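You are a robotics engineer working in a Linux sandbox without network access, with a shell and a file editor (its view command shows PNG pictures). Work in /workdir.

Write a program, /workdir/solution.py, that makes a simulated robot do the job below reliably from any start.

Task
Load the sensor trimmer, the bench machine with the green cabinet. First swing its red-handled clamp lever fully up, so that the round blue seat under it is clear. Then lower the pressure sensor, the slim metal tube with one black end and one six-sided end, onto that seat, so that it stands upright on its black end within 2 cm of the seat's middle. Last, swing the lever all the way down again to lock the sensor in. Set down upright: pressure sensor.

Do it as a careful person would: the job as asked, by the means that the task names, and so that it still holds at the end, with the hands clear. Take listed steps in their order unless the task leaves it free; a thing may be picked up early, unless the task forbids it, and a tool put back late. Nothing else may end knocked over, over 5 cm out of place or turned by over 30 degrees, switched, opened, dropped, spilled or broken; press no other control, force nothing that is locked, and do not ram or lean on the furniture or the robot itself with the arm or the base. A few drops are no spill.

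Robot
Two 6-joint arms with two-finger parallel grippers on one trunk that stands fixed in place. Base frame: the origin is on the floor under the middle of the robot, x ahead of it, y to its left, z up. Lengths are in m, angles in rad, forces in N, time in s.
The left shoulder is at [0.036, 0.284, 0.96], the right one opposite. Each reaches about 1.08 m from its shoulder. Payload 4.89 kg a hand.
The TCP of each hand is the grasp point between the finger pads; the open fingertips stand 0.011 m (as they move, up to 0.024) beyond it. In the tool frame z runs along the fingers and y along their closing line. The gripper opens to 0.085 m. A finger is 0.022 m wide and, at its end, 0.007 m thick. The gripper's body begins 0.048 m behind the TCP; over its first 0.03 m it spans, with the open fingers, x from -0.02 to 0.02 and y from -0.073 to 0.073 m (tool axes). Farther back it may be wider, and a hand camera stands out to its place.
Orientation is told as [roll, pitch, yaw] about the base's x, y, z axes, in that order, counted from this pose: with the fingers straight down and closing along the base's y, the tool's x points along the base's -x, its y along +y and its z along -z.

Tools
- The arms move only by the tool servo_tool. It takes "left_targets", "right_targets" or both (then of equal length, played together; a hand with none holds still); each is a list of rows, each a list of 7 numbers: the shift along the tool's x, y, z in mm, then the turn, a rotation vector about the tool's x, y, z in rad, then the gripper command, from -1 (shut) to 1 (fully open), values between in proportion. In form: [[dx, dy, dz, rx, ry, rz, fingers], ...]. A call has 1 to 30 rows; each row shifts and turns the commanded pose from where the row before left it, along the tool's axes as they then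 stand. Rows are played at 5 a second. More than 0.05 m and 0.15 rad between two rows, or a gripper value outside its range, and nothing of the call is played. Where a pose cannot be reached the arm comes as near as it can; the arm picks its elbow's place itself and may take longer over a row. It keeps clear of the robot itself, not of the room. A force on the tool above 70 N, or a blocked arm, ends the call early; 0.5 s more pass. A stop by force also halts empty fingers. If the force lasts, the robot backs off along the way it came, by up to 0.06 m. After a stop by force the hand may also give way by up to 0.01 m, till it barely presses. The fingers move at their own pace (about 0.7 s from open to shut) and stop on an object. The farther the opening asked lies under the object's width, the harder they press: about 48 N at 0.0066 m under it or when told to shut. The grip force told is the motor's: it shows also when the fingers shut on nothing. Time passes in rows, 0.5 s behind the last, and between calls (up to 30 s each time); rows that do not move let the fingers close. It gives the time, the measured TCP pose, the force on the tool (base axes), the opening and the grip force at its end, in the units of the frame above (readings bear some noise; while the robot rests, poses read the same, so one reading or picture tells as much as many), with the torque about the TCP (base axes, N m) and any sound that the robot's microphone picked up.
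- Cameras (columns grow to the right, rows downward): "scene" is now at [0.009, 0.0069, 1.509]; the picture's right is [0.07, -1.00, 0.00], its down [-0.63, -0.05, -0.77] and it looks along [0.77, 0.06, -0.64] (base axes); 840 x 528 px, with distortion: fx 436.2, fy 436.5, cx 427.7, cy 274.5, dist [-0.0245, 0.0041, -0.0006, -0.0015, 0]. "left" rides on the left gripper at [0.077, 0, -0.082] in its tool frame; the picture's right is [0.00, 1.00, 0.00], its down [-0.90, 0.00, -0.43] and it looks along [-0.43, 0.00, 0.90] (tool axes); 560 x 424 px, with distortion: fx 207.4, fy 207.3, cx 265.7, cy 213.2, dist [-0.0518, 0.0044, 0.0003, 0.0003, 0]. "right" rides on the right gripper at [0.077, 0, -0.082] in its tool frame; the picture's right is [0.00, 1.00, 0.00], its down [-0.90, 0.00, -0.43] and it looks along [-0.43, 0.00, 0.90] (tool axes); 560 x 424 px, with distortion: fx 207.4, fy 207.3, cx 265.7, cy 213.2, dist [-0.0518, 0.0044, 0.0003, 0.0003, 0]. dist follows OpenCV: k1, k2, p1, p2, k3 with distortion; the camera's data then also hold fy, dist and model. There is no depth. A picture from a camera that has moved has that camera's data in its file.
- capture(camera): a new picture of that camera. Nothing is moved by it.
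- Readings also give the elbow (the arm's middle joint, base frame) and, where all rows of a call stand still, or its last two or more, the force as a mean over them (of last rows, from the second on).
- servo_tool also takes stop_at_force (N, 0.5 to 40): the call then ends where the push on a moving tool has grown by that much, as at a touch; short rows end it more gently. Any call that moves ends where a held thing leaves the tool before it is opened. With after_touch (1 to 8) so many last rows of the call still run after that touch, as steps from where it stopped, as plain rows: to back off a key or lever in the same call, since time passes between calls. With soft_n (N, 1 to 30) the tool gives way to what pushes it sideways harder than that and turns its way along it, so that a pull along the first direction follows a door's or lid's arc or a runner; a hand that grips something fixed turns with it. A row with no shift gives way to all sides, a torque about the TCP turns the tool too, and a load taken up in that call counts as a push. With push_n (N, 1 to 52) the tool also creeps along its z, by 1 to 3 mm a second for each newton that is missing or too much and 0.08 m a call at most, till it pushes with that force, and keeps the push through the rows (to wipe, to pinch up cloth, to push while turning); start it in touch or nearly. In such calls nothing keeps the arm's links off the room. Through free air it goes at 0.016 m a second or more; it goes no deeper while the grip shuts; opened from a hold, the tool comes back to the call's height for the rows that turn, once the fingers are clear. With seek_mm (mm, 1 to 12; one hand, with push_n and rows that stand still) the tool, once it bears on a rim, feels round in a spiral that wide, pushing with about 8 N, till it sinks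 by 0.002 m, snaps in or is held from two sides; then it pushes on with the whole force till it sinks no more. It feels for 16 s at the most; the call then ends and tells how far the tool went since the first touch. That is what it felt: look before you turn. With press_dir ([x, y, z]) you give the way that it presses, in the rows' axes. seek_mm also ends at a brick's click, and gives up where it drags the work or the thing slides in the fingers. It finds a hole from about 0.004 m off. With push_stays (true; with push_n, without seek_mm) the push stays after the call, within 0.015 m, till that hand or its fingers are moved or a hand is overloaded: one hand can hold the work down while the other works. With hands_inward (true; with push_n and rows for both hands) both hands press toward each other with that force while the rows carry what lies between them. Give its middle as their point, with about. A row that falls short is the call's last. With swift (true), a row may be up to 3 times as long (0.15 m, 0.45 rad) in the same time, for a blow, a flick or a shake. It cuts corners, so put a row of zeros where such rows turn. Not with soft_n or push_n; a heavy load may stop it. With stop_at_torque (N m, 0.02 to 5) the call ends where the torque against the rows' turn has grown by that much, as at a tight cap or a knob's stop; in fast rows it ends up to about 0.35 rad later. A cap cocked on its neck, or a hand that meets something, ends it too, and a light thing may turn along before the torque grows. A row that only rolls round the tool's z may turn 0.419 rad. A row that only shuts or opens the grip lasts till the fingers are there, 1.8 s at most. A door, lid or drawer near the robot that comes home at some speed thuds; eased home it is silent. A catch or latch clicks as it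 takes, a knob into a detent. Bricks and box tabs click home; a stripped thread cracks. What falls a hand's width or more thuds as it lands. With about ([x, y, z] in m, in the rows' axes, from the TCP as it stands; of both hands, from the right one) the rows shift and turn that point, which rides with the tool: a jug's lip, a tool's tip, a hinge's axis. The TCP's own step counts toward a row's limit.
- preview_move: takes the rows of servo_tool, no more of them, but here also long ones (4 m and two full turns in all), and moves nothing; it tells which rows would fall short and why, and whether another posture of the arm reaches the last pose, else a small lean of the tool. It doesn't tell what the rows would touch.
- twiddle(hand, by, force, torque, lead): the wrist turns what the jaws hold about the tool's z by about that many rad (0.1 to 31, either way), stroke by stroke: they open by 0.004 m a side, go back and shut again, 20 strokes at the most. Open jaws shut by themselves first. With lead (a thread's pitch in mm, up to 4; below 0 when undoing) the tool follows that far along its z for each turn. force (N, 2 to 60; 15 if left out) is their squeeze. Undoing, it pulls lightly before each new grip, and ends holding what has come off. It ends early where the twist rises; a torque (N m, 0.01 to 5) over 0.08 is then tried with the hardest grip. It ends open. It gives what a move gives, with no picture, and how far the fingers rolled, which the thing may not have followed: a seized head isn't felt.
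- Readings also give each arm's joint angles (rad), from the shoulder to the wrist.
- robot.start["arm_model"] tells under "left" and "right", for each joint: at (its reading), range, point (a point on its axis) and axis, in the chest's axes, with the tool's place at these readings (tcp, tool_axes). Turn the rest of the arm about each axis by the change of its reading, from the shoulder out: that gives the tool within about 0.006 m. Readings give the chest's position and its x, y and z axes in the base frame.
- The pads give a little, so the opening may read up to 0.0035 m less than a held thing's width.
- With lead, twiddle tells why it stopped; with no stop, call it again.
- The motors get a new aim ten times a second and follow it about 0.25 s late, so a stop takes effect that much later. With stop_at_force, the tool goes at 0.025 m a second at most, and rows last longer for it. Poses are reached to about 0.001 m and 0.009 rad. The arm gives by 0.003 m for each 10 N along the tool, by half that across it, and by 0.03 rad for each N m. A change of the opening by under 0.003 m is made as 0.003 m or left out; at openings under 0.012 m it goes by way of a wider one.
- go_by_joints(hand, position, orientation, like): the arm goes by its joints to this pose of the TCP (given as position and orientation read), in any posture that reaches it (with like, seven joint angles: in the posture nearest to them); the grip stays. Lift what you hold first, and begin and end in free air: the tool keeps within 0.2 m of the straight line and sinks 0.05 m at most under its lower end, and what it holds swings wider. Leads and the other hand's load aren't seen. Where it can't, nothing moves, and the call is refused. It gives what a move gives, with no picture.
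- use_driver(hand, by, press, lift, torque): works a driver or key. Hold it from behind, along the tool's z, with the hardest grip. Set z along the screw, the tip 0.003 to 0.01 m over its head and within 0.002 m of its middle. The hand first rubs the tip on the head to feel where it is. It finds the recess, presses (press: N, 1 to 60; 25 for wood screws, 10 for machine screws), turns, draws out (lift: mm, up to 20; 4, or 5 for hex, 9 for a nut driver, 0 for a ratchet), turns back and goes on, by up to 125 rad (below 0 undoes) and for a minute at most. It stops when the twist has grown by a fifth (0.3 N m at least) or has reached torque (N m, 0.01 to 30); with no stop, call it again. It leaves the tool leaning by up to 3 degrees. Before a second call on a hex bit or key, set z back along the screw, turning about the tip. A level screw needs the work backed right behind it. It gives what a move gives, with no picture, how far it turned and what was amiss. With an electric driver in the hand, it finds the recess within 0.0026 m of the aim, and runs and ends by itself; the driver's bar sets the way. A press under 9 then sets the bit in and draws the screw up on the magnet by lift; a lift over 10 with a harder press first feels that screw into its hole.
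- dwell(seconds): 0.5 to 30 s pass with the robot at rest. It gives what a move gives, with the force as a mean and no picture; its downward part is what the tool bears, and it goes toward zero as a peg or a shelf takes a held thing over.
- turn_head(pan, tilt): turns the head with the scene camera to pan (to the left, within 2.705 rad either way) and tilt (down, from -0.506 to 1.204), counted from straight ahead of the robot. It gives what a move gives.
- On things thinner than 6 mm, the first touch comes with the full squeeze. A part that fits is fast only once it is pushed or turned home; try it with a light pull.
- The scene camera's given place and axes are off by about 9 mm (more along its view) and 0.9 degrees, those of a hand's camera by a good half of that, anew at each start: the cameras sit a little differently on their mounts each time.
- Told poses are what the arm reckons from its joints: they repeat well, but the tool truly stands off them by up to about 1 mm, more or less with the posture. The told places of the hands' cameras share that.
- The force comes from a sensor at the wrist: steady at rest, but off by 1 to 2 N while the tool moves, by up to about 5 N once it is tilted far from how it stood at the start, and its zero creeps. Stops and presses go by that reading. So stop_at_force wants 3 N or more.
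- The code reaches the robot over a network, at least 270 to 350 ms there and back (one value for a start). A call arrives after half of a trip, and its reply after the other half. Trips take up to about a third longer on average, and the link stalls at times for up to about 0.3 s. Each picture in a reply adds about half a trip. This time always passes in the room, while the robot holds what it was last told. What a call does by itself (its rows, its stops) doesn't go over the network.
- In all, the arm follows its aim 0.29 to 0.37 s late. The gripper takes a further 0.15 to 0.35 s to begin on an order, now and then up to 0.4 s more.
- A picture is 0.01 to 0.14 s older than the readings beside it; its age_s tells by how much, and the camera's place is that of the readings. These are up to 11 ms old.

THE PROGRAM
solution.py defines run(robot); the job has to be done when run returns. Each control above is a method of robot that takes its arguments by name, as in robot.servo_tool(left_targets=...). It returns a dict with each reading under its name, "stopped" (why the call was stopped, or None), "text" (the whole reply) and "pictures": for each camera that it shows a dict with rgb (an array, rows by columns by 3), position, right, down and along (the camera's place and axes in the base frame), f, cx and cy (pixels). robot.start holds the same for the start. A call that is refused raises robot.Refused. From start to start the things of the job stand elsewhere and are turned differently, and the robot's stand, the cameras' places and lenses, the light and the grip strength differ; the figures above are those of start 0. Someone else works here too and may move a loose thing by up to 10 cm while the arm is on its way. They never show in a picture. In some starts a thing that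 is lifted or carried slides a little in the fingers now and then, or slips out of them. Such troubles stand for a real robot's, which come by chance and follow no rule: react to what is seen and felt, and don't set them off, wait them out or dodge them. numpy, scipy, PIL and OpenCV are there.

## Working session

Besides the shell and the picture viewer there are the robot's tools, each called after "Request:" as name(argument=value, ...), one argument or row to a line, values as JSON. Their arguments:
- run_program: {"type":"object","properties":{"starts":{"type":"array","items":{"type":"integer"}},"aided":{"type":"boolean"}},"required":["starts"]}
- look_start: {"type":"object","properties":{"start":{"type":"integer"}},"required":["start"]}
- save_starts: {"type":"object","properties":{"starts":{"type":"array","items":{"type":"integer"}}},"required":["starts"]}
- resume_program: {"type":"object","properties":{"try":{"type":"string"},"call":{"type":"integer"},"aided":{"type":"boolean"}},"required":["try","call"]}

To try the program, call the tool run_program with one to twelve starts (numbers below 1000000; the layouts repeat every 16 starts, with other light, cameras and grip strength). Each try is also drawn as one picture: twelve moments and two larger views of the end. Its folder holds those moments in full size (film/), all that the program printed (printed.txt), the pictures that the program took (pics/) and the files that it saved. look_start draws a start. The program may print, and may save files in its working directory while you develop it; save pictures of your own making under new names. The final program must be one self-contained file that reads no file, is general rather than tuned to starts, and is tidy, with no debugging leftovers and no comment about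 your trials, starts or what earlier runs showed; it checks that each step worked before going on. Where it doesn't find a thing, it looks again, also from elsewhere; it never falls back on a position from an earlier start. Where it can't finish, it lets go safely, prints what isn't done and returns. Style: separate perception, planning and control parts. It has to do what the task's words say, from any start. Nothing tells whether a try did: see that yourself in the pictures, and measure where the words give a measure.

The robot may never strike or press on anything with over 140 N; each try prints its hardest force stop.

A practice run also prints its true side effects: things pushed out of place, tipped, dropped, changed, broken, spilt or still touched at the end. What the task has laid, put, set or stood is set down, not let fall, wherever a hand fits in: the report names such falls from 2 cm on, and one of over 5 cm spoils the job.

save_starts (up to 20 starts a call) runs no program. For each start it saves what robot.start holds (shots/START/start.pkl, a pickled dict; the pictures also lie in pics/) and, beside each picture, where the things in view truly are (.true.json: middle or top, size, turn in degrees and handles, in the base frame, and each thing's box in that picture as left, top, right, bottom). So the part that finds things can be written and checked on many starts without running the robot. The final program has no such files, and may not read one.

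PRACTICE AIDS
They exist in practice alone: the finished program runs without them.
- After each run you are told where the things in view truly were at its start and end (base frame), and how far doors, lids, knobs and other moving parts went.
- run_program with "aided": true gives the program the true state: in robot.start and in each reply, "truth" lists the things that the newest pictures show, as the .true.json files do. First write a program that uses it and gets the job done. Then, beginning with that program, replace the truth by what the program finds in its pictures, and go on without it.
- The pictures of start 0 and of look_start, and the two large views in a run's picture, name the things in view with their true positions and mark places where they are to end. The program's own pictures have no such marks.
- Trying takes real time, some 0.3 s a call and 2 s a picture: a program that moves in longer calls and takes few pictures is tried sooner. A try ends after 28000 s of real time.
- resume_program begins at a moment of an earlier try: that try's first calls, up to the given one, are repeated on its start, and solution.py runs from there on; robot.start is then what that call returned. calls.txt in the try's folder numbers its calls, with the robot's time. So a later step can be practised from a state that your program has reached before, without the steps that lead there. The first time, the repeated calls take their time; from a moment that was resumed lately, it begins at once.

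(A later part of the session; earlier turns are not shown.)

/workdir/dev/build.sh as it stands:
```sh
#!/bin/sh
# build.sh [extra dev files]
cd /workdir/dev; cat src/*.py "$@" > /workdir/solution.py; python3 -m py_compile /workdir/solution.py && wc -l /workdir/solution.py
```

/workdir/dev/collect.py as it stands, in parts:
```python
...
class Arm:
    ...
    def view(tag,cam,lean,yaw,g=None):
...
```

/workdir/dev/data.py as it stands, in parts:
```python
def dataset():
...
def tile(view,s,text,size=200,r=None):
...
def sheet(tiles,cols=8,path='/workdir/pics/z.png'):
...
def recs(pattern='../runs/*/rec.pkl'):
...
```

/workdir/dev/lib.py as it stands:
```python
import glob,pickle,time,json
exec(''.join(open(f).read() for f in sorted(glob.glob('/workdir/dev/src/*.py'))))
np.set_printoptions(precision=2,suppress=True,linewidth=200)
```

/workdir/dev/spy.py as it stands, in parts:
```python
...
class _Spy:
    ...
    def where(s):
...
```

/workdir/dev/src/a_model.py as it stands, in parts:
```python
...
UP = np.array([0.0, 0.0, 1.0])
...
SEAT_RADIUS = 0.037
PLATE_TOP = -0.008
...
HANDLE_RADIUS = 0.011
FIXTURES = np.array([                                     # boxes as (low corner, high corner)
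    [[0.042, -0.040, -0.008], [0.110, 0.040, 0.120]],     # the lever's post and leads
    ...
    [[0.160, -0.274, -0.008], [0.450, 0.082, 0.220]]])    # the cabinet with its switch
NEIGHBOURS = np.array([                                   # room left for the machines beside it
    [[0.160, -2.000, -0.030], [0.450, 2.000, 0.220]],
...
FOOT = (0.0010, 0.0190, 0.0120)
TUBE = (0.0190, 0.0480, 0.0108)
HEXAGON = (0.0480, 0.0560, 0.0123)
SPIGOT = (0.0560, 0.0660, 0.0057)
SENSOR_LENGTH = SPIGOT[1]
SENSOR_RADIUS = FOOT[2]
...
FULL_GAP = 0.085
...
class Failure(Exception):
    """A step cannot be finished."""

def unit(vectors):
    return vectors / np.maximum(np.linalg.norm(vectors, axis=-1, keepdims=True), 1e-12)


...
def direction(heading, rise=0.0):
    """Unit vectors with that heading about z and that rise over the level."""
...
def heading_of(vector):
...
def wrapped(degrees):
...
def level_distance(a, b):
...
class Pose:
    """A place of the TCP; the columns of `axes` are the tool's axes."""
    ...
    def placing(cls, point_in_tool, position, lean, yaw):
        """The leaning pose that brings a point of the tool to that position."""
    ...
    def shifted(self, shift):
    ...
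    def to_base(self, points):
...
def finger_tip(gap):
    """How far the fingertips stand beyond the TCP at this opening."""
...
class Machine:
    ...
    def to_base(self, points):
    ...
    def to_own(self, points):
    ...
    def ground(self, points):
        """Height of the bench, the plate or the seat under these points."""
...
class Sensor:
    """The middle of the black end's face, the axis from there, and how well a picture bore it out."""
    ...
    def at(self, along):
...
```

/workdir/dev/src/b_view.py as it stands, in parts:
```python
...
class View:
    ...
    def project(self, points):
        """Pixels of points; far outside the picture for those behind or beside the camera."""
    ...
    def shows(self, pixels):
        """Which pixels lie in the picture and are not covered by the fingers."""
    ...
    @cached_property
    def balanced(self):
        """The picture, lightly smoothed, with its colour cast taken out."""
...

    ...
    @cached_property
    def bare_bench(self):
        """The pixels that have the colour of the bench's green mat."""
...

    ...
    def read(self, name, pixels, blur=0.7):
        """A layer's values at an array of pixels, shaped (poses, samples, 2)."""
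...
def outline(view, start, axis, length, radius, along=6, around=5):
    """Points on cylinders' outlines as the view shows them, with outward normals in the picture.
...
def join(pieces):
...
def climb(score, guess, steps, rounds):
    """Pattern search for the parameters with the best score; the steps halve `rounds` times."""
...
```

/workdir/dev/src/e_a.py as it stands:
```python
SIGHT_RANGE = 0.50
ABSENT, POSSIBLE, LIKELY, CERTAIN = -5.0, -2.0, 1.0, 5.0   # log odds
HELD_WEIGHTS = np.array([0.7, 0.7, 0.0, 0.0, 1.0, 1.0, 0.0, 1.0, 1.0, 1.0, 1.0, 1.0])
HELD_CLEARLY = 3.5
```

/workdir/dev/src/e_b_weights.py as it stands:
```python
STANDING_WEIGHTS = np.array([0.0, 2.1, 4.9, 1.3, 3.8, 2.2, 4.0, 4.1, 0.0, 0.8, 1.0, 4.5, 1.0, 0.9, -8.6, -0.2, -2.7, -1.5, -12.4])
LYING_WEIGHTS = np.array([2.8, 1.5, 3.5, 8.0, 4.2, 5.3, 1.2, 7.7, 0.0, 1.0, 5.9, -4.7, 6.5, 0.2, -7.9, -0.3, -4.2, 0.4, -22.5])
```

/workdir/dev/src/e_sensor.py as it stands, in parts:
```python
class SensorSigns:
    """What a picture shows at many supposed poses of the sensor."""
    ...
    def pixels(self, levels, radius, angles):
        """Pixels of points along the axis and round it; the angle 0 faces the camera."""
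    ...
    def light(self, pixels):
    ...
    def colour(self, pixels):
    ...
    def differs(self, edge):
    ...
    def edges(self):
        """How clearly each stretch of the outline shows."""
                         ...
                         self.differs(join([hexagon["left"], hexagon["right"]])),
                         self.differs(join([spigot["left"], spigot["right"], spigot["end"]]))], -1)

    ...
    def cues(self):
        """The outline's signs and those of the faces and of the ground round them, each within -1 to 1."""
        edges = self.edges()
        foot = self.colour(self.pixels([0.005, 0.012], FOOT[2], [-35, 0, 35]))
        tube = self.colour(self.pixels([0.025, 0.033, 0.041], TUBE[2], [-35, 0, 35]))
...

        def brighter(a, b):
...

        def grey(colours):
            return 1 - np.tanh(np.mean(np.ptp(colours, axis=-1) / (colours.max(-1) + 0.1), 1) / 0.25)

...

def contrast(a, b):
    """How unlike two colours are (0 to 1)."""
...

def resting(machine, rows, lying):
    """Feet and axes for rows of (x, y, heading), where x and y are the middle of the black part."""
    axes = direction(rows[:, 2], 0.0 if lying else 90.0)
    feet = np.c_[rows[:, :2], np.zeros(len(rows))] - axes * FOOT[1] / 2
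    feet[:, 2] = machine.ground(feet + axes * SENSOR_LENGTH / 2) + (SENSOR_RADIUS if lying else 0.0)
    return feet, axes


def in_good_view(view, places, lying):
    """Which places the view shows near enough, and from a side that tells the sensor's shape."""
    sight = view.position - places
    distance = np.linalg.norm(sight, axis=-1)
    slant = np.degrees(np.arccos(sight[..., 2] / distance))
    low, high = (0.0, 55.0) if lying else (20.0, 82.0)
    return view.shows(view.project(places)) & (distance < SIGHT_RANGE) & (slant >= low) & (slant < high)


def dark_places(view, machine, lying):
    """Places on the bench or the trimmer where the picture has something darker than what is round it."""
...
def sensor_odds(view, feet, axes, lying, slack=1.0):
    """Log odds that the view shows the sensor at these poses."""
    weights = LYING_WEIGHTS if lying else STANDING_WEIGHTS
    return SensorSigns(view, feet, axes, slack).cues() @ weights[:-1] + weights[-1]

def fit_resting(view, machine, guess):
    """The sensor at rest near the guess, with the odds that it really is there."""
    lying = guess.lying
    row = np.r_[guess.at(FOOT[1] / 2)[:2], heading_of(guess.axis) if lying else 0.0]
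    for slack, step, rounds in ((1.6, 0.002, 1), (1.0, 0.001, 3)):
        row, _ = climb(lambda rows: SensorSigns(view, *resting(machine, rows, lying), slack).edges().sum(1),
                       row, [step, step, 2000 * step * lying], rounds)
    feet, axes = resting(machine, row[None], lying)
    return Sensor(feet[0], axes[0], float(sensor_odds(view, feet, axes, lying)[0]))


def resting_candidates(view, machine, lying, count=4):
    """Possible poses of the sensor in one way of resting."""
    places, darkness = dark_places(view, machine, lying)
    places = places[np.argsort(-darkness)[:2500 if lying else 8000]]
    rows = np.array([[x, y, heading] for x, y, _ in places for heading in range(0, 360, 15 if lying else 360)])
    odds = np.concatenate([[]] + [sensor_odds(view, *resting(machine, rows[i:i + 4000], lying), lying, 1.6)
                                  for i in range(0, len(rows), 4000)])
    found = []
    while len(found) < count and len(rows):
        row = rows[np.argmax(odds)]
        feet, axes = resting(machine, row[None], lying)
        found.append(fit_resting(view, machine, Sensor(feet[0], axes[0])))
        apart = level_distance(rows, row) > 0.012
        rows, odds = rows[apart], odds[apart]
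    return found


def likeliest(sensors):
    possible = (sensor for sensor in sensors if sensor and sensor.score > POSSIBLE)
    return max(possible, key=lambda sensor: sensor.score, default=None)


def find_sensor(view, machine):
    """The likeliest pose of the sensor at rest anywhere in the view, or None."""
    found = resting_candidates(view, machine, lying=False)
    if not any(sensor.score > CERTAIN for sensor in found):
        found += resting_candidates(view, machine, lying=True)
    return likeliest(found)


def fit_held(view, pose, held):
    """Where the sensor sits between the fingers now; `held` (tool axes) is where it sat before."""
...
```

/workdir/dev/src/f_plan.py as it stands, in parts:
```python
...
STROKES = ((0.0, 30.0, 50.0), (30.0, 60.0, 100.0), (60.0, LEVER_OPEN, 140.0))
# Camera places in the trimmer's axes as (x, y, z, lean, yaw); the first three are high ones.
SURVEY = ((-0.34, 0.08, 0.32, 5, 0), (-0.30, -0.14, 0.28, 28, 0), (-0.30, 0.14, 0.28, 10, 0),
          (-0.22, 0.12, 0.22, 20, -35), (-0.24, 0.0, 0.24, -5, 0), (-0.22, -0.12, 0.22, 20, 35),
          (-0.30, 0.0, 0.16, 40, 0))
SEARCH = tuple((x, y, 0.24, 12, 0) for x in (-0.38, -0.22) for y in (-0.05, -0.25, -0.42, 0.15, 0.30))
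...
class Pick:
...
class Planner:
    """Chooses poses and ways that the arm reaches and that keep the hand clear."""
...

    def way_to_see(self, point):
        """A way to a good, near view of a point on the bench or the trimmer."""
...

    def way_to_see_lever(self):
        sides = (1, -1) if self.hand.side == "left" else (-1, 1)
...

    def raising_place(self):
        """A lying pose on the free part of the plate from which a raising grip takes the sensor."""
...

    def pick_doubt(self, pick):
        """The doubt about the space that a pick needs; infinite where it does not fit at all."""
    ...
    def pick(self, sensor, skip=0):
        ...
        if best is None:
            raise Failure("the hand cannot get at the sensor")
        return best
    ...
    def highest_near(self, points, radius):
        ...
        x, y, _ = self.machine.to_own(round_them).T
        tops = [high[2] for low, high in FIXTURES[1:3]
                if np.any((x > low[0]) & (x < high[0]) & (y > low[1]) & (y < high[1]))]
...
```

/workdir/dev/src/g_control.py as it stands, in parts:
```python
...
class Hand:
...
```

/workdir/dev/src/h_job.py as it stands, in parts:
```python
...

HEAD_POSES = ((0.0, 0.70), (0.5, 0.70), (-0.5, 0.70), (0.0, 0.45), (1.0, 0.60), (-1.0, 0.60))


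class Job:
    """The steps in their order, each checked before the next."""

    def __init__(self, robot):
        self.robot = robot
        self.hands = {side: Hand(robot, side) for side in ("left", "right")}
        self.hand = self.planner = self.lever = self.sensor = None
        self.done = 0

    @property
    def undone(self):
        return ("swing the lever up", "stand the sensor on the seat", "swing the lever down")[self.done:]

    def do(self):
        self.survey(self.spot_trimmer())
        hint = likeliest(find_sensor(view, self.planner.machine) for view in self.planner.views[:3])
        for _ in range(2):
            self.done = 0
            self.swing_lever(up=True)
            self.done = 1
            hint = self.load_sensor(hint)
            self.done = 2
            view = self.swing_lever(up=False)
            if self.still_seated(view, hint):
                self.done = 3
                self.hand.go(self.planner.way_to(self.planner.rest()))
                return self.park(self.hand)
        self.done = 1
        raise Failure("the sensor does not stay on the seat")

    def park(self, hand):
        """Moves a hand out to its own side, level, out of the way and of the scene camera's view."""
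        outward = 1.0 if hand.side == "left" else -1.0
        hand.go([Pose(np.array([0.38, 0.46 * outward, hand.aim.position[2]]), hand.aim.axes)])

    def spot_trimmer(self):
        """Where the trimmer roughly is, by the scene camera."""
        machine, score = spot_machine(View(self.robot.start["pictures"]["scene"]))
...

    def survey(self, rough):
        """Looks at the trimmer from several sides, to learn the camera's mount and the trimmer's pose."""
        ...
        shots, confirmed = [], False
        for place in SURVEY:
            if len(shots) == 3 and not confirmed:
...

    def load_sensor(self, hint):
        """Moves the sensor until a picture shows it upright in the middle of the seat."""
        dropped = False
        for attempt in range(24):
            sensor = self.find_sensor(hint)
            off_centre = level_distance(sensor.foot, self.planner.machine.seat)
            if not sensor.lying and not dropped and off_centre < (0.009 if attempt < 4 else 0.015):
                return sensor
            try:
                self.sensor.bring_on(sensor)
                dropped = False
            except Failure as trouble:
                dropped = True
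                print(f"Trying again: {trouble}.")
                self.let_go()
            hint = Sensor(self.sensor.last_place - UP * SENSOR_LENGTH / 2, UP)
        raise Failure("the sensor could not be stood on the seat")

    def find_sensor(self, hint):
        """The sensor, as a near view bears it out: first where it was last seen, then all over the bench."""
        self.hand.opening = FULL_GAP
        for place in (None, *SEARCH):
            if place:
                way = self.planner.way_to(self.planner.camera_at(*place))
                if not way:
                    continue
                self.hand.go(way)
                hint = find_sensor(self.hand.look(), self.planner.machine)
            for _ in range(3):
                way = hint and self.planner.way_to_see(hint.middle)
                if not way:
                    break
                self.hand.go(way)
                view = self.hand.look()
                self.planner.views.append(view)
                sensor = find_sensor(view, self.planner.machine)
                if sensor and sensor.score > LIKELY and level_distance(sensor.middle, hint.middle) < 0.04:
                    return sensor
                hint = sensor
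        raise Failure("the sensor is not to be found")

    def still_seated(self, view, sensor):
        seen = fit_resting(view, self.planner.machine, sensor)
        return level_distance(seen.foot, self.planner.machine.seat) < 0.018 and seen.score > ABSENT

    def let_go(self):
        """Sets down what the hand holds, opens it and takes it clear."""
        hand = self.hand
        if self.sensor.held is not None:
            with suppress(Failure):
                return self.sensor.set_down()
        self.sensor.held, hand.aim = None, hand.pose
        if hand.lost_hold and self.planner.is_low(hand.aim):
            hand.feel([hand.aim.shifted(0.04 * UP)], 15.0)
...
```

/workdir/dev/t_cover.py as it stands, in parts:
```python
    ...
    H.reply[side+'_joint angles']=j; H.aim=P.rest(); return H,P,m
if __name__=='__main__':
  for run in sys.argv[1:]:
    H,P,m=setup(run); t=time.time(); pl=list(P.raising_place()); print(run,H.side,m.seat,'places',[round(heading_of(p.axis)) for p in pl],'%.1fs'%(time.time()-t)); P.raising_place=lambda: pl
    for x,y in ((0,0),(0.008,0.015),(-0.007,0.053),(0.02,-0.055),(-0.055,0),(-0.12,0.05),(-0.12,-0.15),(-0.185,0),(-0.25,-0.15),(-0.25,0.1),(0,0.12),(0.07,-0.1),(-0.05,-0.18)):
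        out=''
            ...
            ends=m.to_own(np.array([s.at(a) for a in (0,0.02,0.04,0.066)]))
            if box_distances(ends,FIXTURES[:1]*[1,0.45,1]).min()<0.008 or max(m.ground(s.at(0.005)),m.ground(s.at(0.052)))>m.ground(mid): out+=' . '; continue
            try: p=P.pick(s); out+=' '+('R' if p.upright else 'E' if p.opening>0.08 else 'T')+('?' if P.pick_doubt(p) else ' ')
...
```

```bash
cd /workdir/dev; cat > ed.py <<'E'
def sub(f,a,b):
    f='src/'+f; s=open(f).read(); assert s.count(a)==1,(f,a,s.count(a)); open(f,'w').write(s.replace(a,b))
def between(f,a,b,new):
    f='src/'+f; s=open(f).read(); i=s.index(a); j=s.index(b,i) if b else len(s); open(f,'w').write(s[:i]+new+s[j:])
E
python3 - <<'E'
exec(open('ed.py').read())
between('a_model.py','FIXTURES = np','NEIGHBOURS =','''CONTROLS = np.array([                                     # boxes as (low corner, high corner)
    [[-0.012, -0.248, -0.008], [0.032, -0.204, 0.022]],   # the trim knob
    [[-0.128, -0.259, -0.008], [-0.092, -0.223, 0.008]]])  # the start button
FIXTURES = np.array([
    *CONTROLS,
    [[0.043, -0.021, -0.008], [0.090, 0.021, 0.120]],     # the lever's post
    [[0.075, -0.055, -0.008], [0.190, 0.055, 0.060]],     # the leads behind it
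    [[0.160, -0.274, -0.008], [0.450, 0.082, 0.220]]])    # the cabinet with its switch
''')
sub('f_plan.py','FIXTURES[1:3]','CONTROLS')
between('f_plan.py','    def raising_place(self','    def pick_doubt','''    def raising_places(self):
        """Lying poses on the free part of the plate from which a raising grip takes the sensor."""
        middle = self.machine.to_base([-0.10, -0.09, PLATE_TOP + SENSOR_RADIUS])
        places = [Sensor(middle - axis * SENSOR_LENGTH / 2, axis)
                  for axis in direction(self.machine.yaw + np.array([120.0, -120.0, 90.0, -90.0]))]
        return [place for place in places
                if any(self.pick_doubt(pick) == 0 for pick in itertools.islice(self.raising_picks(place), 3))]

    def turning_picks(self, sensor):
        """Grips from above that lay a lying sensor where, and as, a raising grip can take it."""
        places = self.raising_places()
        for (along, offsets, width, opening), lean in itertools.product(TURNING_GRIPS, (0.0, 18.0, 35.0, -25.0)):
            beyond = (0.008 - 0.011 * abs(np.sin(np.radians(lean)))) / np.cos(np.radians(lean))
            in_tool = np.array([0.0, 0.0, finger_tip(width) - beyond])
            for offset, place in itertools.product(offsets, places):
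                start, end = sensor.at(along), place.at(along)
                level = max(start[2], end[2]) + 0.030
                grip = Pose.placing(in_tool, start, lean, wrapped(heading_of(sensor.axis) + offset))
                over = Pose.placing(in_tool, [*end[:2], level], lean, wrapped(heading_of(place.axis) + offset))
                yield Pick(grip, opening, (grip.shifted((level - start[2]) * UP), over), False)

''')
sub('f_plan.py','''# Camera places in''','''# Grips on a lying sensor as (where along it, the hand's yaws from its heading, width, opening).
TURNING_GRIPS = ((0.033, (0, 180), 0.024, 0.042), (0.033, (90, -90), SENSOR_LENGTH, FULL_GAP),
                 (0.012, (0, 180), 0.024, 0.036), (0.050, (0, 180), 0.024, 0.036))
# Camera places in''')
# perception: tilted rests
between('e_sensor.py','def resting(machine','def in_good_view','''def resting(machine, rows, lying):
    """Feet and axes for rows of (x, y, heading, tilt), where x and y are the middle of the black part.

    A lying sensor slopes where one end rests on a step. A standing one is tilted toward the heading.
    """
    places = np.c_[rows[:, :2], np.zeros(len(rows))]
    if lying:
        low, middle, high = (machine.ground(places + along * direction(rows[:, 2])) for along in (0.0, 0.024, 0.042))
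        low, high = (np.where(middle < np.maximum(low, high), end, middle) for end in (low, high))
        axes = direction(rows[:, 2], np.degrees(np.arcsin((high - low) / 0.050)))
        places[:, 2] = low + SENSOR_RADIUS
    else:
        axes = direction(rows[:, 2], 90.0 - rows[:, 3])
        places[:, 2] = machine.ground(places) + FOOT[1] / 2 + SENSOR_RADIUS * np.abs(np.sin(np.radians(rows[:, 3])))
    return places - axes * FOOT[1] / 2, axes


''')
between('e_sensor.py','def fit_resting(view','def likeliest','''def fit_resting(view, machine, guess):
    """The sensor at rest near the guess, with the odds that it really is there."""
    lying = guess.lying

    def fitted(row, angle_steps):
        for slack, step, rounds in ((1.6, 0.002, 1), (1.0, 0.001, 3)):
            row, _ = climb(lambda rows: SensorSigns(view, *resting(machine, rows, lying), slack).edges().sum(1),
                           row, step * np.r_[1.0, 1.0, angle_steps], rounds)
        feet, axes = resting(machine, row[None], lying)
        return Sensor(feet[0], axes[0], float(sensor_odds(view, feet, axes, lying)[0]))

    x, y, _ = guess.at(FOOT[1] / 2)
    if lying:
        return fitted([x, y, heading_of(guess.axis), 0.0], [2000.0, 0.0])
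    upright = fitted([x, y, 0.0, 0.0], [0.0, 0.0])
    if upright.score > CERTAIN or not 0.010 < level_distance(upright.foot, machine.seat) < SEAT_RADIUS + 0.015:
        return upright
    # On a screw or on the rim of the seat it can stand askew.
    rows = np.array([[x, y, heading, 12.0] for heading in range(0, 360, 30)])
    askew = fitted(rows[np.argmax(sensor_odds(view, *resting(machine, rows, False), False, 1.6))], [5000.0, 0.0])
    return askew if askew.score > upright.score + 2.0 else upright


def resting_candidates(view, machine, lying, count=4):
    """Possible poses of the sensor in one way of resting."""
    places, darkness = dark_places(view, machine, lying)
    places = places[np.argsort(-darkness)[:2500 if lying else 8000]]
    rows = np.array([[x, y, heading, 0.0] for x, y, _ in places for heading in range(0, 360, 15 if lying else 360)])
    odds = np.concatenate([[]] + [sensor_odds(view, *resting(machine, rows[i:i + 4000], lying), lying, 1.6)
                                  for i in range(0, len(rows), 4000)])
    found = []
    while len(found) < count and len(rows):
        row = rows[np.argmax(odds)]
        feet, axes = resting(machine, row[None], lying)
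        found.append(fit_resting(view, machine, Sensor(feet[0], axes[0])))
        apart = level_distance(rows, row) > 0.012
        rows, odds = rows[apart], odds[apart]
    return found


''')
E
sed -i 's/P.raising_place()/P.raising_places()/; s/P.raising_place=/P.raising_places=/; s/FIXTURES\[:1\]\*\[1,0.45,1\]/FIXTURES[2:4]/; s/(-0.12,0.05),(-0.12,-0.15),//; s/(-0.25,0.1),//; s/,(-0.05,-0.18)//' t_cover.py
./build.sh; (timeout 560 python3 t_cover.py 012_start25 > c1.txt 2>&1 &  timeout 560 python3 t_cover.py 012_start23 > c2.txt 2>&1; wait); cat c1.txt c2.txt
```

```text
1491 /workdir/solution.py
012_start25 left [0.84 0.06 0.85] places [120, -120, 90] 1.6s
 0.000  0.000  T  T  T  E  E  T  T  T  E  E  T  T 
 0.008  0.015  .  T  E  E  E  .  .  E  E  T  T  . 
-0.007  0.053  E  E  T  .  .  T  E  E  .  .  .  T 
 0.020 -0.055  -  T  -  .  .  -  -  T  -  -  -  - 
-0.055  0.000  .  .  E  E  E  E  .  T  E  E  E  . 
-0.185  0.000  .  .  -  E  -  T  T  T  -  E  -  . 
-0.250 -0.150  R  R  T  T  T  T  T  T  R  R  R  T 
 0.000  0.120  T  T  T  T  T  T  T  T  T  T  T  T 
 0.070 -0.100  T  T  -  -  E  -  T  T  -  -  E  - 
012_start23 right [0.89 0.02 0.85] places [120, -120, -90] 3.1s
 0.000  0.000  T  T  T  E  E  T  T  T  T  E  E  T 
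 0.008  0.015  .  T  E  E  E  .  .  T  E  E  E  . 
-0.007  0.053  -  -  -  .  .  T  -  -  .  .  .  T 
 0.020 -0.055  E  T  T  .  .  E  E  T  T  T  -  E 
-0.055  0.000  .  .  E  E  E  T  .  T  E  E  E  . 
-0.185  0.000  .  .  -  E  T  T  T  T  T  E  -  . 
-0.250 -0.150  T  T  T  E  E  T  T  T  T  E  E  T 
 0.000  0.120  T  T  -  -  -  -  T  T  -  -  -  - 
 0.070 -0.100  T  T  T  -  E  E  T  T  T  -  E  E 
```

```bash
cd /workdir/dev; python3 - <<'E'
exec(open('ed.py').read())
sub('a_model.py','''def unit(vectors):''','''class OutOfReach(Failure):
    """The working hand has no way to the sensor."""


def unit(vectors):''')
sub('f_plan.py','raise Failure("the hand cannot get at the sensor")','raise OutOfReach("the hand cannot get at the sensor")')
between('h_job.py','HEAD_POSES =','    def park(self','''HEAD_POSES = ((0.0, 0.70), (0.5, 0.70), (-0.5, 0.70), (0.0, 0.45), (1.0, 0.60), (-1.0, 0.60))
OTHER_SIDE = {"left": "right", "right": "left"}


class Job:
    """The steps in their order, each checked before the next."""

    def __init__(self, robot):
        self.robot = robot
        self.hands = {side: Hand(robot, side) for side in OTHER_SIDE}
        self.planners = {}
        self.hand = self.planner = self.lever = self.sensor = None
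        self.done = 0

    @property
    def undone(self):
        return ("swing the lever up", "stand the sensor on the seat", "swing the lever down")[self.done:]

    def do(self):
        rough = self.spot_trimmer()
        nearer = "left" if rough.seat[1] > 0.03 else "right"
        self.work_with(nearer, rough)
        sensor = likeliest(find_sensor(view, self.planner.machine) for view in self.planner.views[:3])
        for _ in range(2):
            self.done = 0
            self.swing_lever(up=True)
            self.done = 1
            sensor = self.load_sensor(sensor)
            self.done = 2
            self.work_with(nearer, self.planner.machine)
            if self.still_seated(self.swing_lever(up=False), sensor):
                self.done = 3
                return self.withdraw()
        self.done = 1
        raise Failure("the sensor does not stay on the seat")

    def work_with(self, side, machine):
        """Makes this the working hand, with the other one out of its way."""
        if self.hand is self.hands[side]:
            return
        if self.hand:
            self.withdraw()
        else:
            self.park(self.hands[OTHER_SIDE[side]])
        hand = self.hand = self.hands[side]
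        planner = self.planner = self.planners.setdefault(side, Planner(hand, machine, []))
        planner.machine = replace(planner.machine, lever=machine.lever)
        self.lever, self.sensor = LeverControl(hand, planner), SensorControl(hand, planner)
        if not planner.views:
            self.survey()

    def withdraw(self):
        self.hand.go(self.planner.way_to(self.planner.rest()))
        self.park(self.hand)

''')
between('h_job.py','    def survey(self, rough):','        for place in SURVEY','''    def survey(self):
        """Looks at the trimmer from several sides, to learn the camera's mount and the trimmer's pose."""
        hand, planner, rough = self.hand, self.planner, self.planner.machine
        shots, confirmed = [], False
''')
between('h_job.py','    def load_sensor(self','    def find_sensor(self','''    def load_sensor(self, hint):
        """Moves the sensor until it has been set down, and is seen, upright in the middle of the seat."""
        set_down, out_of_reach = True, 0
        for attempt in range(20):
            sensor = self.find_sensor(hint)
            off_centre = level_distance(sensor.foot, self.planner.machine.seat)
            if set_down and sensor.tilt < 5.0 and off_centre < (0.009 if attempt < 6 else 0.012):
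                return sensor
            set_down, control = False, self.sensor
            try:
                control.bring_on(sensor)
                set_down, out_of_reach = True, 0
            except OutOfReach:
                out_of_reach += 1
                if out_of_reach > 2:
                    raise
                self.work_with(OTHER_SIDE[self.hand.side], self.planner.machine)
            except Failure as trouble:
                print(f"Trying again: {trouble}.")
                self.let_go()
            hint = Sensor(control.last_place - UP * SENSOR_LENGTH / 2, UP)
        raise Failure("the sensor could not be stood on the seat")

''')
E
cat > train.py <<'E'
exec(open('lib.py').read()); exec(open('data.py').read())
import sys,os
from scipy.optimize import minimize
from multiprocessing import Pool
cv2.setNumThreads(1)
def visible(v,s):
    pts=np.array([s.at(a)+o for a in (0,0.033,0.066) for o in 0.014*np.r_[np.eye(3),-np.eye(3)]])
    return v.shows(v.project(pts)).all() and np.linalg.norm(s.middle-v.position)<0.48
def fit(X,y,w,lam):
    X1=np.c_[X,np.ones(len(X))]
    def f(p):
        z=X1@p*(2*y-1); return (w*np.logaddexp(0,-z)).sum()+lam*(p[:-1]**2).sum(), X1.T@(-w*(2*y-1)/(1+np.exp(z)))+2*lam*np.r_[p[:-1],0]
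    return minimize(f,np.zeros(X1.shape[1]),jac=True,method='L-BFGS-B',bounds=[(0,None)]*10+[(None,None)]*(X1.shape[1]-10)).x
def free(v): v._layers.clear(); v.__dict__.pop('balanced',None); v.__dict__.pop('bare_bench',None)
def load():
    DS=dataset(); seen=set()
    for d in DS: d['run']=d['name'][:2]
    for d in recs():
        d['run']=d['name'].split(':')[0]
        if d['held'] or not d['sensor'] or not d['seen']: continue
        key=(d['run'],tuple(np.round(np.array(d['sensor']['centre'])*200)),tuple(np.round(d['view'].position*25)))
        if key in seen or ('survey' in d['tag'] and d['n']%4): continue
        seen.add(key); DS.append(d)
    return DS
def label(DS):
    G={}
    for d in DS:
        S=d['sensor']; c=np.array(S['centre']); d['ly']=S['tilt']>45
        if not d['ly']: d['T']=Sensor(c-0.033*UP,UP); continue
        G.setdefault((d['run'],tuple(np.round(c*300)),round(S['yaw']/8)),[]).append(d)
    for g in G.values():
        S=g[0]['sensor']; c=np.array(S['centre']); hs=S['yaw']+np.array([90.,-90.]) if abs(S['tilt']-90)<2 else np.arange(0,360,6.)
        ax=direction(hs,90.-S['tilt']); sc=0
        for d in g:
            if visible(d['view'],Sensor(c-0.033*ax[0],ax[0])): sc=sc+SensorSigns(d['view'],c-0.033*ax,ax,1.6).cues()[:,:10].sum(1); free(d['view'])
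        k=int(np.argmax(sc))
        for d in g: d['T']=Sensor(c-0.033*ax[k],ax[k])
def work(i):
    d=DS[i]; rng=np.random.default_rng(i); v=d['view']; m=d['m']; ly=d['ly']; T=d['T']; pool=[]
    vis=bool(visible(v,T) and in_good_view(v,T.at(0.009),ly)); lever_down=(d.get('lever') or 0)<10 and level_distance(T.foot,m.seat)<0.03
    if vis and FIRST and not lever_down:
        s=fit_resting(v,m,T)
        if np.linalg.norm(s.middle-T.middle)<0.007:
            for j in range(6):
                ax=unit(s.axis+(j>0)*ly*rng.normal(size=3)*[0.05,0.05,0]); ft=s.at(0.009)-0.009*ax+(j>0)*rng.normal(size=3)*[0.0008,0.0008,0]
                pool.append((i,ly,1,SensorSigns(v,ft[None],ax[None],1.0 if j<3 else 1.6).cues()[0],ft,ax,1.0 if j<3 else 1.6))
    ok=None; no=None
    for l in (False,True):
        for s in sorted(resting_candidates(v,m,l,6),key=lambda s:-s.score):
            e=np.linalg.norm(s.middle-T.middle)
            if l==ly and e<0.009 and s.axis@T.axis>0.9: ok=ok or s
            elif e>0.014 or l!=ly or s.axis@T.axis<0.8:
                pool.append((i,l,0,SensorSigns(v,s.foot[None],s.axis[None]).cues()[0],s.foot,s.axis,1.0))
                if no is None or s.score>no.score: no=s
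    r=(i,d['name'],vis and not lever_down,ly,ok and ok.score,no and no.score,ok and (ok.middle-T.middle)*1000,tile(v,ok or T,'T %s %.1f'%(d['name'],ok.score if ok else -99),160),no and tile(v,no,'F %s %.1f'%(d['name'],no.score),160))
    free(v); return pool,r
def report(rep):
    for ly in (False,True):
        R=[r for r in rep if r[2] and r[3]==ly]; print('lying' if ly else 'standing',len(R),'missed',[r[1] for r in R if r[4] is None],'true pct',np.percentile([r[4] for r in R if r[4] is not None],[0,2,5,25,50]),'wrong',sum(r[4] is not None and r[5] is not None and r[5]>r[4] for r in R),'err',np.mean([r[6] for r in R if r[4] is not None],0),np.std([r[6] for r in R if r[4] is not None],0))
    print('false',np.percentile([r[5] for r in rep if r[5] is not None],[50,90,99,100]))
    sheet([r[8] for r in sorted([r for r in rep if r[5] is not None],key=lambda r:-r[5])[:16]]+[r[7] for r in sorted([r for r in rep if r[2]],key=lambda r:-99 if r[4] is None else r[4])[:24]])
def weights(pool):
    out=''
    for ly,nm in ((False,'STANDING'),(True,'LYING')):
        P=[p for p in pool if p[1]==ly]; X=np.array([p[3] for p in P]); y=np.array([p[2] for p in P]); w=np.where(y==1,0.5/y.sum(),0.5/(1-y).sum()*4)
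        W=[round(float(x),1) for x in fit(X,y,w,1e-4)]; pad=' '*(len(nm)+21)
        out+='%s_WEIGHTS = np.array(%s,\n%s%s)\n'%(nm,str(W[:10])[:-1],pad,str(W[10:])[1:]); print(nm,y.sum(),len(y),W)
    return out
if __name__=='__main__':
    DS=load(); label(DS); pool=pickle.load(open('pool.pkl','rb')) if os.path.exists('pool.pkl') else []; FIRST=not pool; t=time.time(); print(len(DS),flush=True)
    with Pool(2) as p: out=p.map(work,range(len(DS)),8)
    pool+=[x for o in out for x in o[0]]; pickle.dump(pool,open('pool.pkl','wb')); print('%.0fs'%(time.time()-t))
    report([o[1] for o in out]); open('new_weights.py','w').write(weights(pool))
E
./build.sh; rm -f pool.pkl; free -g | head -2; OMP_NUM_THREADS=1 OPENBLAS_NUM_THREADS=1 python3 train.py
```

```text
1518 /workdir/solution.py
               total        used        free      shared  buff/cache   available
Mem:               3           0           3           0           0           3
502
565s
standing 152 missed [] true pct [0.53 0.98 2.05 6.13 7.33] wrong 0 err [-0.08 -0.07 -0.3 ] [1.55 1.03 0.71]
lying 244 missed ['009_14:67', '009_3:75', '009_3:79', '009_3:83', '009_3:89', '010_18:88', '010_18:90', '010_18:92', '010_18:95', '010_18:97', '010_18:99', '010_18:101', '012_19:169', '012_19:176', '012_24:90', '012_24:93', '012_24:97', '012_24:99', '012_24:145'] true pct [-4.94  1.02  2.48  6.04  7.68] wrong 4 err [ 0.47 -0.76 -0.87] [1.49 1.46 1.3 ]
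false [-3.56  0.78  4.19  5.26]
STANDING 912 3445 [0.0, 1.7, 3.2, 1.0, 2.9, 3.5, 3.9, 2.5, 0.9, 1.0, 0.9, 4.4, -1.8, 2.7, -7.0, -1.2, -1.9, -0.7, -11.2]
LYING 1410 3706 [1.9, 4.4, 1.6, 3.6, 4.0, 3.3, 0.0, 5.4, 0.0, 3.5, 4.1, -5.3, 7.3, -1.2, -8.5, -0.7, 0.5, -2.2, -18.4]
```

View /workdir/pics/z.png

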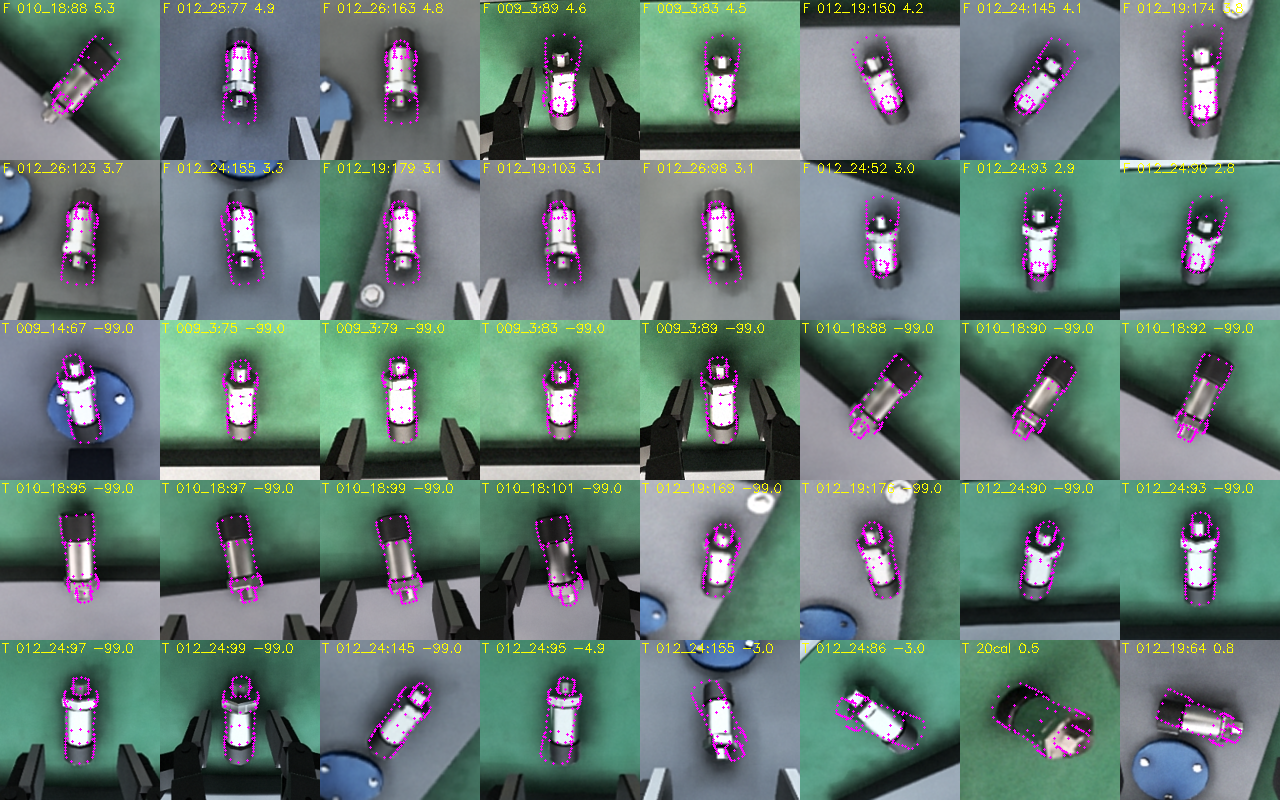

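```bash
cd /workdir/dev
cat > t_feat.py <<'E'
exec(open('train.py').read().split("if __name__")[0])
DS=load(); label(DS); pool=pickle.load(open('pool.pkl','rb'))
def extra(S):
    v=S.view
    foot=outline(v,S.feet+FOOT[0]*S.axes,S.axes,FOOT[1]-FOOT[0],FOOT[2],along=4)
    L=lambda lv,r,a: S.light(S.pixels(lv,r,a))
    t=lambda x: np.tanh(x/0.7)
    F={}
    F['footdiff']=S.differs(join([foot['left'],foot['right']])); F['startdiff']=S.differs(foot['start'])
    fl=L([0.003,0.006,0.009,0.012,0.015],FOOT[2],[-25,0,25]).reshape(-1,3,5); tl=L([0.023,0.028,0.033,0.038,0.043],TUBE[2],[-25,0,25]).reshape(-1,3,5)
    F['footrough']=t(np.ptp(fl,axis=2).max(1)); F['tuberough']=t(np.ptp(tl,axis=2).mean(1)); F['tube>footmax']=t(tl.mean((1,2))-fl.max((1,2)))
    sp=L([0.059,0.062,0.065],SPIGOT[2],[-30,0,30]); fk=L([0.060,0.064],0.010,[-90,90]); hx=L([0.050,0.054],HEXAGON[2],[-40,0,40])
    F['spig>flank']=t(sp.max(1)-fk.max(1)); F['spig>foot']=t(sp.max(1)-fl.max((1,2))); F['hex>foot']=t(hx.max(1)-fl.max((1,2))); F['spigrough']=t(np.ptp(sp,axis=1)); F['hexrough']=t(np.ptp(hx,axis=1))
    C=lambda lv,r,a: S.colour(S.pixels(lv,r,a))
    F['shoulder']=contrast(C([0.063,0.066],0.010,[-90,90]),C([0.063,0.066],0.017,[-90,90])).mean(1)
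    F['tip']=contrast(C([0.074],0.005,[-90,0,90]),C([0.074],0.019,[-90,-90,90])).mean(1)
    F['heel']=contrast(C([-0.007],0.008,[-90,0,90]),C([-0.007],0.021,[-90,-90,90])).mean(1)
    F['footflank']=contrast(C([0.005,0.013],0.009,[-90,90]),C([0.005,0.013],0.016,[-90,90])).mean(1)
    F['footflankmin']=contrast(C([0.005,0.013],0.009,[-90,90]),C([0.005,0.013],0.016,[-90,90])).min(1)
    col=C([0.005,0.012],0.009,[-90,0,90]); F['greymax']=np.tanh((np.ptp(col,axis=-1)/(col.max(-1)+0.1)).max(1)/0.25)
    return F
by={}
for k,p in enumerate(pool): by.setdefault((p[0],p[6]),[]).append(k)
X=[None]*len(pool)
for (i,sl),ks in sorted(by.items()):
    S=SensorSigns(DS[i]['view'],np.array([pool[k][4] for k in ks]),np.array([pool[k][5] for k in ks]),sl); F=extra(S)
    for j,k in enumerate(ks): X[k]=np.r_[pool[k][3],[f[j] for f in F.values()]]
    free(DS[i]['view'])
pickle.dump((np.array(X),list(F),[(p[1],p[2],p[6],DS[p[0]]['run'],p[0]) for p in pool]),open('feat.pkl','wb'))
E
cat > t_sel.py <<'E'
exec(open('train.py').read().split("if __name__")[0])
X,names,M=pickle.load(open('feat.pkl','rb')); names=['c%d'%i for i in range(18)]+names
ly=np.array([m[0] for m in M]); y=np.array([m[1] for m in M]); runs=sorted({m[3] for m in M}); fold=np.array([runs.index(m[3])%4 for m in M])
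def cv(cols,L):
    z=np.zeros(len(y))
    for f in range(4):
        tr=(ly==L)&(fold!=f); te=(ly==L)&(fold==f); yy=y[tr]; w=np.where(yy==1,0.5/yy.sum(),2/(1-yy).sum())
        W=fit(X[tr][:,cols],yy,w,1e-4); z[te]=X[te][:,cols]@W[:-1]+W[-1]
    p,n=z[(ly==L)&(y==1)],z[(ly==L)&(y==0)]
    return 0.5*np.logaddexp(0,-p).mean()+2*np.logaddexp(0,n).mean(),np.percentile(p,[0.5,2,10]),np.percentile(n,[99,99.8,100])
for L in (True,False):
    cols=list(range(18)); print(L,cv(cols,L))
    for _ in range(7):
        k=min((c for c in range(18,len(names)) if c not in cols),key=lambda c:cv(cols+[c],L)[0]); cols.append(k); print(' +',names[k],cv(cols,L))
    print(' all',cv(list(range(len(names))),L))
E
export OMP_NUM_THREADS=1 OPENBLAS_NUM_THREADS=1; python3 t_feat.py && python3 t_sel.py
```

```text
True (np.float64(0.11806586069394197), array([-3.11, -1.31,  1.33]), array([-0.48,  1.82,  5.34]))
 + startdiff (np.float64(0.07776379406741679), array([-2.31, -0.26,  1.88]), array([-0.85,  0.79,  4.67]))
 + footdiff (np.float64(0.0639378187253068), array([-1.94, -0.26,  2.21]), array([-1.04,  0.63,  2.88]))
 + spigrough (np.float64(0.05839534881056345), array([-1.22,  0.38,  2.27]), array([-1.35,  0.65,  3.15]))
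 + tuberough (np.float64(0.05388157411310916), array([-1.59,  0.47,  2.34]), array([-1.6 ,  0.56,  3.09]))
 + greymax (np.float64(0.0523985665464228), array([-1.87,  0.32,  2.49]), array([-1.5 ,  0.62,  2.49]))
 + hex>foot (np.float64(0.051882442222862285), array([-1.66,  0.4 ,  2.55]), array([-1.61,  0.81,  2.77]))
 + heel (np.float64(0.05159591630685631), array([-1.84,  0.39,  2.61]), array([-1.53,  0.7 ,  3.18]))
 all (np.float64(0.05793083314583036), array([-2.63, -0.26,  2.56]), array([-1.68,  1.18,  3.31]))
False (np.float64(0.040939345660924414), array([-1.24,  0.1 ,  3.48]), array([-2.38,  0.35,  2.43]))
 + spigrough (np.float64(0.027134433326530497), array([-0.43,  0.85,  3.65]), array([-2.54,  0.45,  2.37]))
 + greymax (np.float64(0.023872769402525952), array([-0.27,  1.06,  3.64]), array([-2.64, -0.25,  1.71]))
 + spig>flank (np.float64(0.022684609158171994), array([-0.07,  1.02,  3.75]), array([-2.88, -0.54,  1.81]))
 + tuberough (np.float64(0.02107744384021257), array([-0.65,  0.92,  4.09]), array([-2.53, -0.39,  0.32]))
 + tip (np.float64(0.019999069038446546), array([-0.55,  1.  ,  4.08]), array([-2.77, -0.86,  0.16]))
 + footdiff (np.float64(0.01886797521454517), array([-0.32,  1.3 ,  4.06]), array([-2.79, -1.25,  0.5 ]))
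 + spig>foot (np.float64(0.01829742822709674), array([-0.16,  1.25,  4.11]), array([-2.83, -1.14,  0.44]))
 all (np.float64(0.019578399397219316), array([0.02, 0.89, 4.05]), array([-2.75, -0.44,  0.72]))
```

```bash
cd /workdir/dev; python3 - <<'E'
exec(open('ed.py').read())
f='e_sensor.py'
sub(f,'''spigot["right"], spigot["end"]]))], -1)''','''spigot["right"], spigot["end"]])),
                         self.differs(join([foot["left"], foot["right"]])), self.differs(foot["start"])], -1)''')
between(f,'        def grey(colours):','def contrast(a, b)','''        def tinted(colours):
            return np.tanh(np.ptp(colours, axis=-1) / (colours.max(-1) + 0.1) / 0.25)

        foot_level, ground_level = foot.mean(-1).max(1), ground.mean((1, 2))
        streaks = self.light(self.pixels(np.linspace(0.023, 0.043, 5), TUBE[2], [-25, 0, 25])).reshape(-1, 3, 5)
        glints = self.light(self.pixels([0.059, 0.062, 0.065], SPIGOT[2], [-30, 0, 30]))
        return np.c_[edges[:, :2].min(1), edges[:, :2].max(1), edges[:, 2:4].min(1), edges[:, 2:4].max(1),
                     edges[:, 4:],
                     brighter(ground_level, foot_level), brighter(tube.mean((1, 2)), foot_level),
                     brighter(head.mean((1, 2)), ground_level), brighter(head.mean((1, 2)), tube.mean((1, 2))),
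                     tinted(foot).max(1), tinted(head).mean(1),
                     np.tanh(np.ptp(streaks, axis=2).mean(1) / 0.7), np.tanh(np.ptp(glints, axis=1) / 0.7),
                     contrast(*flanks).mean(1), contrast(below, ground).mean(1), contrast(beyond, ground).mean(1)]


''')
sub(f,'foot = self.colour(self.pixels([0.005, 0.012], FOOT[2], [-35, 0, 35]))','foot = self.colour(self.pixels([0.005, 0.012], FOOT[2], [-42, 0, 42]))')
between(f,'''        low, middle, high = (machine''','''    else:
        axes = direction(rows[:, 2], 90.0''','''        levels = np.linspace(0.002, 0.060, 8)
        grounds = machine.ground(places[:, None] + (levels[:, None] - FOOT[1] / 2) * direction(rows[:, 2:3]))
        ground = grounds[:, 3:5].max(1)
        steps = np.maximum(grounds - ground[:, None], 0.0)
        up, down = (steps[:, 5:] / levels[5:]).max(1), (steps[:, :3] / levels[:4:-1]).max(1)
        axes = direction(rows[:, 2], np.degrees(np.arctan(up - down)))
        places[:, 2] = ground + SENSOR_RADIUS + up * FOOT[1] / 2 + down * (levels[-1] - FOOT[1] / 2)
''')
sub(f,'''        rows, odds = rows[apart], odds[apart]
    return found
''','''        rows, odds = rows[apart], odds[apart]
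    if lying and found:
        # A black end with a sheen on it is not dark: try the best pose the other way round as well.
        best = max(found, key=lambda sensor: sensor.score)
        found += [fit_resting(view, machine, Sensor(best.at(SENSOR_LENGTH + shift), -best.axis))
                  for shift in (0.0, 0.007, 0.014)]
    return found
''')
sub(f,'def fit_held(view','''def borne_out(sensor, views, machine):
    """The pose that several views give a sensor, with their mean odds; None if no view shows the place well."""
    fits = [fit_resting(view, machine, sensor) for view in views if in_good_view(view, sensor.middle, sensor.lying)]
    if not fits:
        return None
    return replace(max(fits, key=lambda fit: fit.score), score=float(np.mean([fit.score for fit in fits])))


def fit_held(view''')
sub('e_a.py','1.0, 1.0, 0.0, 1.0, 1.0, 1.0, 1.0, 1.0])','1.0, 1.0, 0.0, 1.0, 0.0, 0.0, 1.0, 1.0, 1.0, 1.0])')
between('f_plan.py','    def way_to_see(self','    def way_to_see_lever','''    def way_to_see(self, point, yaw):
        """A way to a good, near view of a point on the bench or the trimmer, from about that side."""
        own = self.machine.to_own(point)
        return self.first_way(self.camera_at(*(own - 0.22 * direction(yaw + off, slant - 90.0)), slant - 15.0, yaw + off)
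                              for off in (0.0, -15.0, 15.0) for slant in (42.0, 50.0))

''')
between('h_job.py','    def find_sensor(self','    def still_seated','''    def find_sensor(self, hint):
        """The sensor, as near views bear it out: first where it was last seen, then all over the bench."""
        self.hand.opening = FULL_GAP
        for place in (None, *SEARCH):
            if place:
                way = self.planner.way_to(self.planner.camera_at(*place))
                if not way:
                    continue
                self.hand.go(way)
                hint = find_sensor(self.hand.look(), self.planner.machine)
            sensor = hint and self.inspect(hint.middle)
            if sensor:
                return sensor
        raise Failure("the sensor is not to be found")

    def inspect(self, place):
        """Looks at a place from near, from more sides if need be; gives the sensor if it is there."""
        machine, views, sightings = self.planner.machine, [], []
        for yaw in (0.0, 42.0, -42.0):
            way = self.planner.way_to_see(place, yaw)
            if not way:
                continue
            self.hand.go(way)
            views.append(self.hand.look())
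            self.planner.views.append(views[-1])
            sightings.append(find_sensor(views[-1], machine))
            sensor = likeliest(borne_out(seen, views, machine) for seen in sightings if seen)
            if sensor:
                needed = LIKELY if len(views) > 1 else np.inf if sensor.lying else CERTAIN
                if sensor.score > needed and level_distance(sensor.middle, place) < 0.05:
                    return sensor
                place = sensor.middle
        return sensor if views and sensor and sensor.score > LIKELY else None

''')
s=open('train.py').read().replace('[(0,None)]*10+[(None,None)]*(X1.shape[1]-10)','[(0,None)]*12+[(None,None)]*(X1.shape[1]-12)').replace('cues()[:,:10]','cues()[:,:12]').replace('W[:10]','W[:11]').replace('W[10:]','W[11:]')
open('train.py','w').write(s)
E
cat > refit.py <<'E'
# recompute cues for the stored pool with the present code, refit
exec(open('train.py').read().split("if __name__")[0])
DS=load(); pool=pickle.load(open('pool.pkl','rb')); by={}
for k,p in enumerate(pool): by.setdefault((p[0],p[6]),[]).append(k)
for (i,sl),ks in sorted(by.items()):
    C=SensorSigns(DS[i]['view'],np.array([pool[k][4] for k in ks]),np.array([pool[k][5] for k in ks]),sl).cues()
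    for j,k in enumerate(ks): pool[k]=pool[k][:3]+(C[j],)+pool[k][4:]
    free(DS[i]['view'])
pickle.dump([p for p in pool if p[2]==0],open('pool.pkl','wb')); open('src/e_b_weights.py','w').write(weights(pool))
E
export OMP_NUM_THREADS=1 OPENBLAS_NUM_THREADS=1; python3 refit.py && sed -i 's/FIRST=not pool;/FIRST=not any(p[2] for p in pool);/' train.py && python3 train.py > train.txt 2>&1; cat train.txt
```

```text
STANDING 912 3445 [0.0, 1.0, 3.3, 0.6, 1.9, 3.4, 2.3, 2.0, 2.2, 1.9, 1.0, 1.0, 1.5, 3.2, 2.9, -2.4, -4.0, 5.7, -1.9, -1.0, -0.3, -16.2]
LYING 1410 3706 [0.0, 0.2, 0.6, 3.7, 0.5, 2.1, 0.0, 3.3, 4.7, 7.3, 0.0, 3.1, 4.5, -4.2, -5.1, 0.8, -5.6, 3.8, 0.8, 0.3, -2.1, -16.9]
502
537s
standing 152 missed [] true pct [1.95 2.71 3.07 6.2  7.46] wrong 0 err [-0.1  -0.04 -0.3 ] [1.49 1.02 0.71]
lying 244 missed ['010_18:88', '010_18:90', '010_18:92', '010_18:95', '010_18:97', '010_18:99', '010_18:101'] true pct [-4.97  1.04  2.46  5.2   6.44] wrong 0 err [ 0.49 -0.68 -0.8 ] [1.43 1.55 1.31]
false [-4.09 -1.4   0.17  1.84]
STANDING 912 5960 [0.0, 1.0, 3.2, 0.6, 2.3, 3.1, 2.9, 2.0, 1.7, 2.2, 1.6, 0.9, 1.6, 2.9, 2.4, -2.3, -4.7, 5.0, -1.4, -1.1, -0.0, -16.3]
LYING 1410 7449 [0.0, 1.2, 1.0, 3.5, 0.4, 2.3, 0.0, 2.7, 5.6, 6.8, 0.0, 3.9, 4.4, -3.2, -4.8, 1.3, -5.5, 4.0, 0.8, -0.7, -2.7, -17.3]
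```

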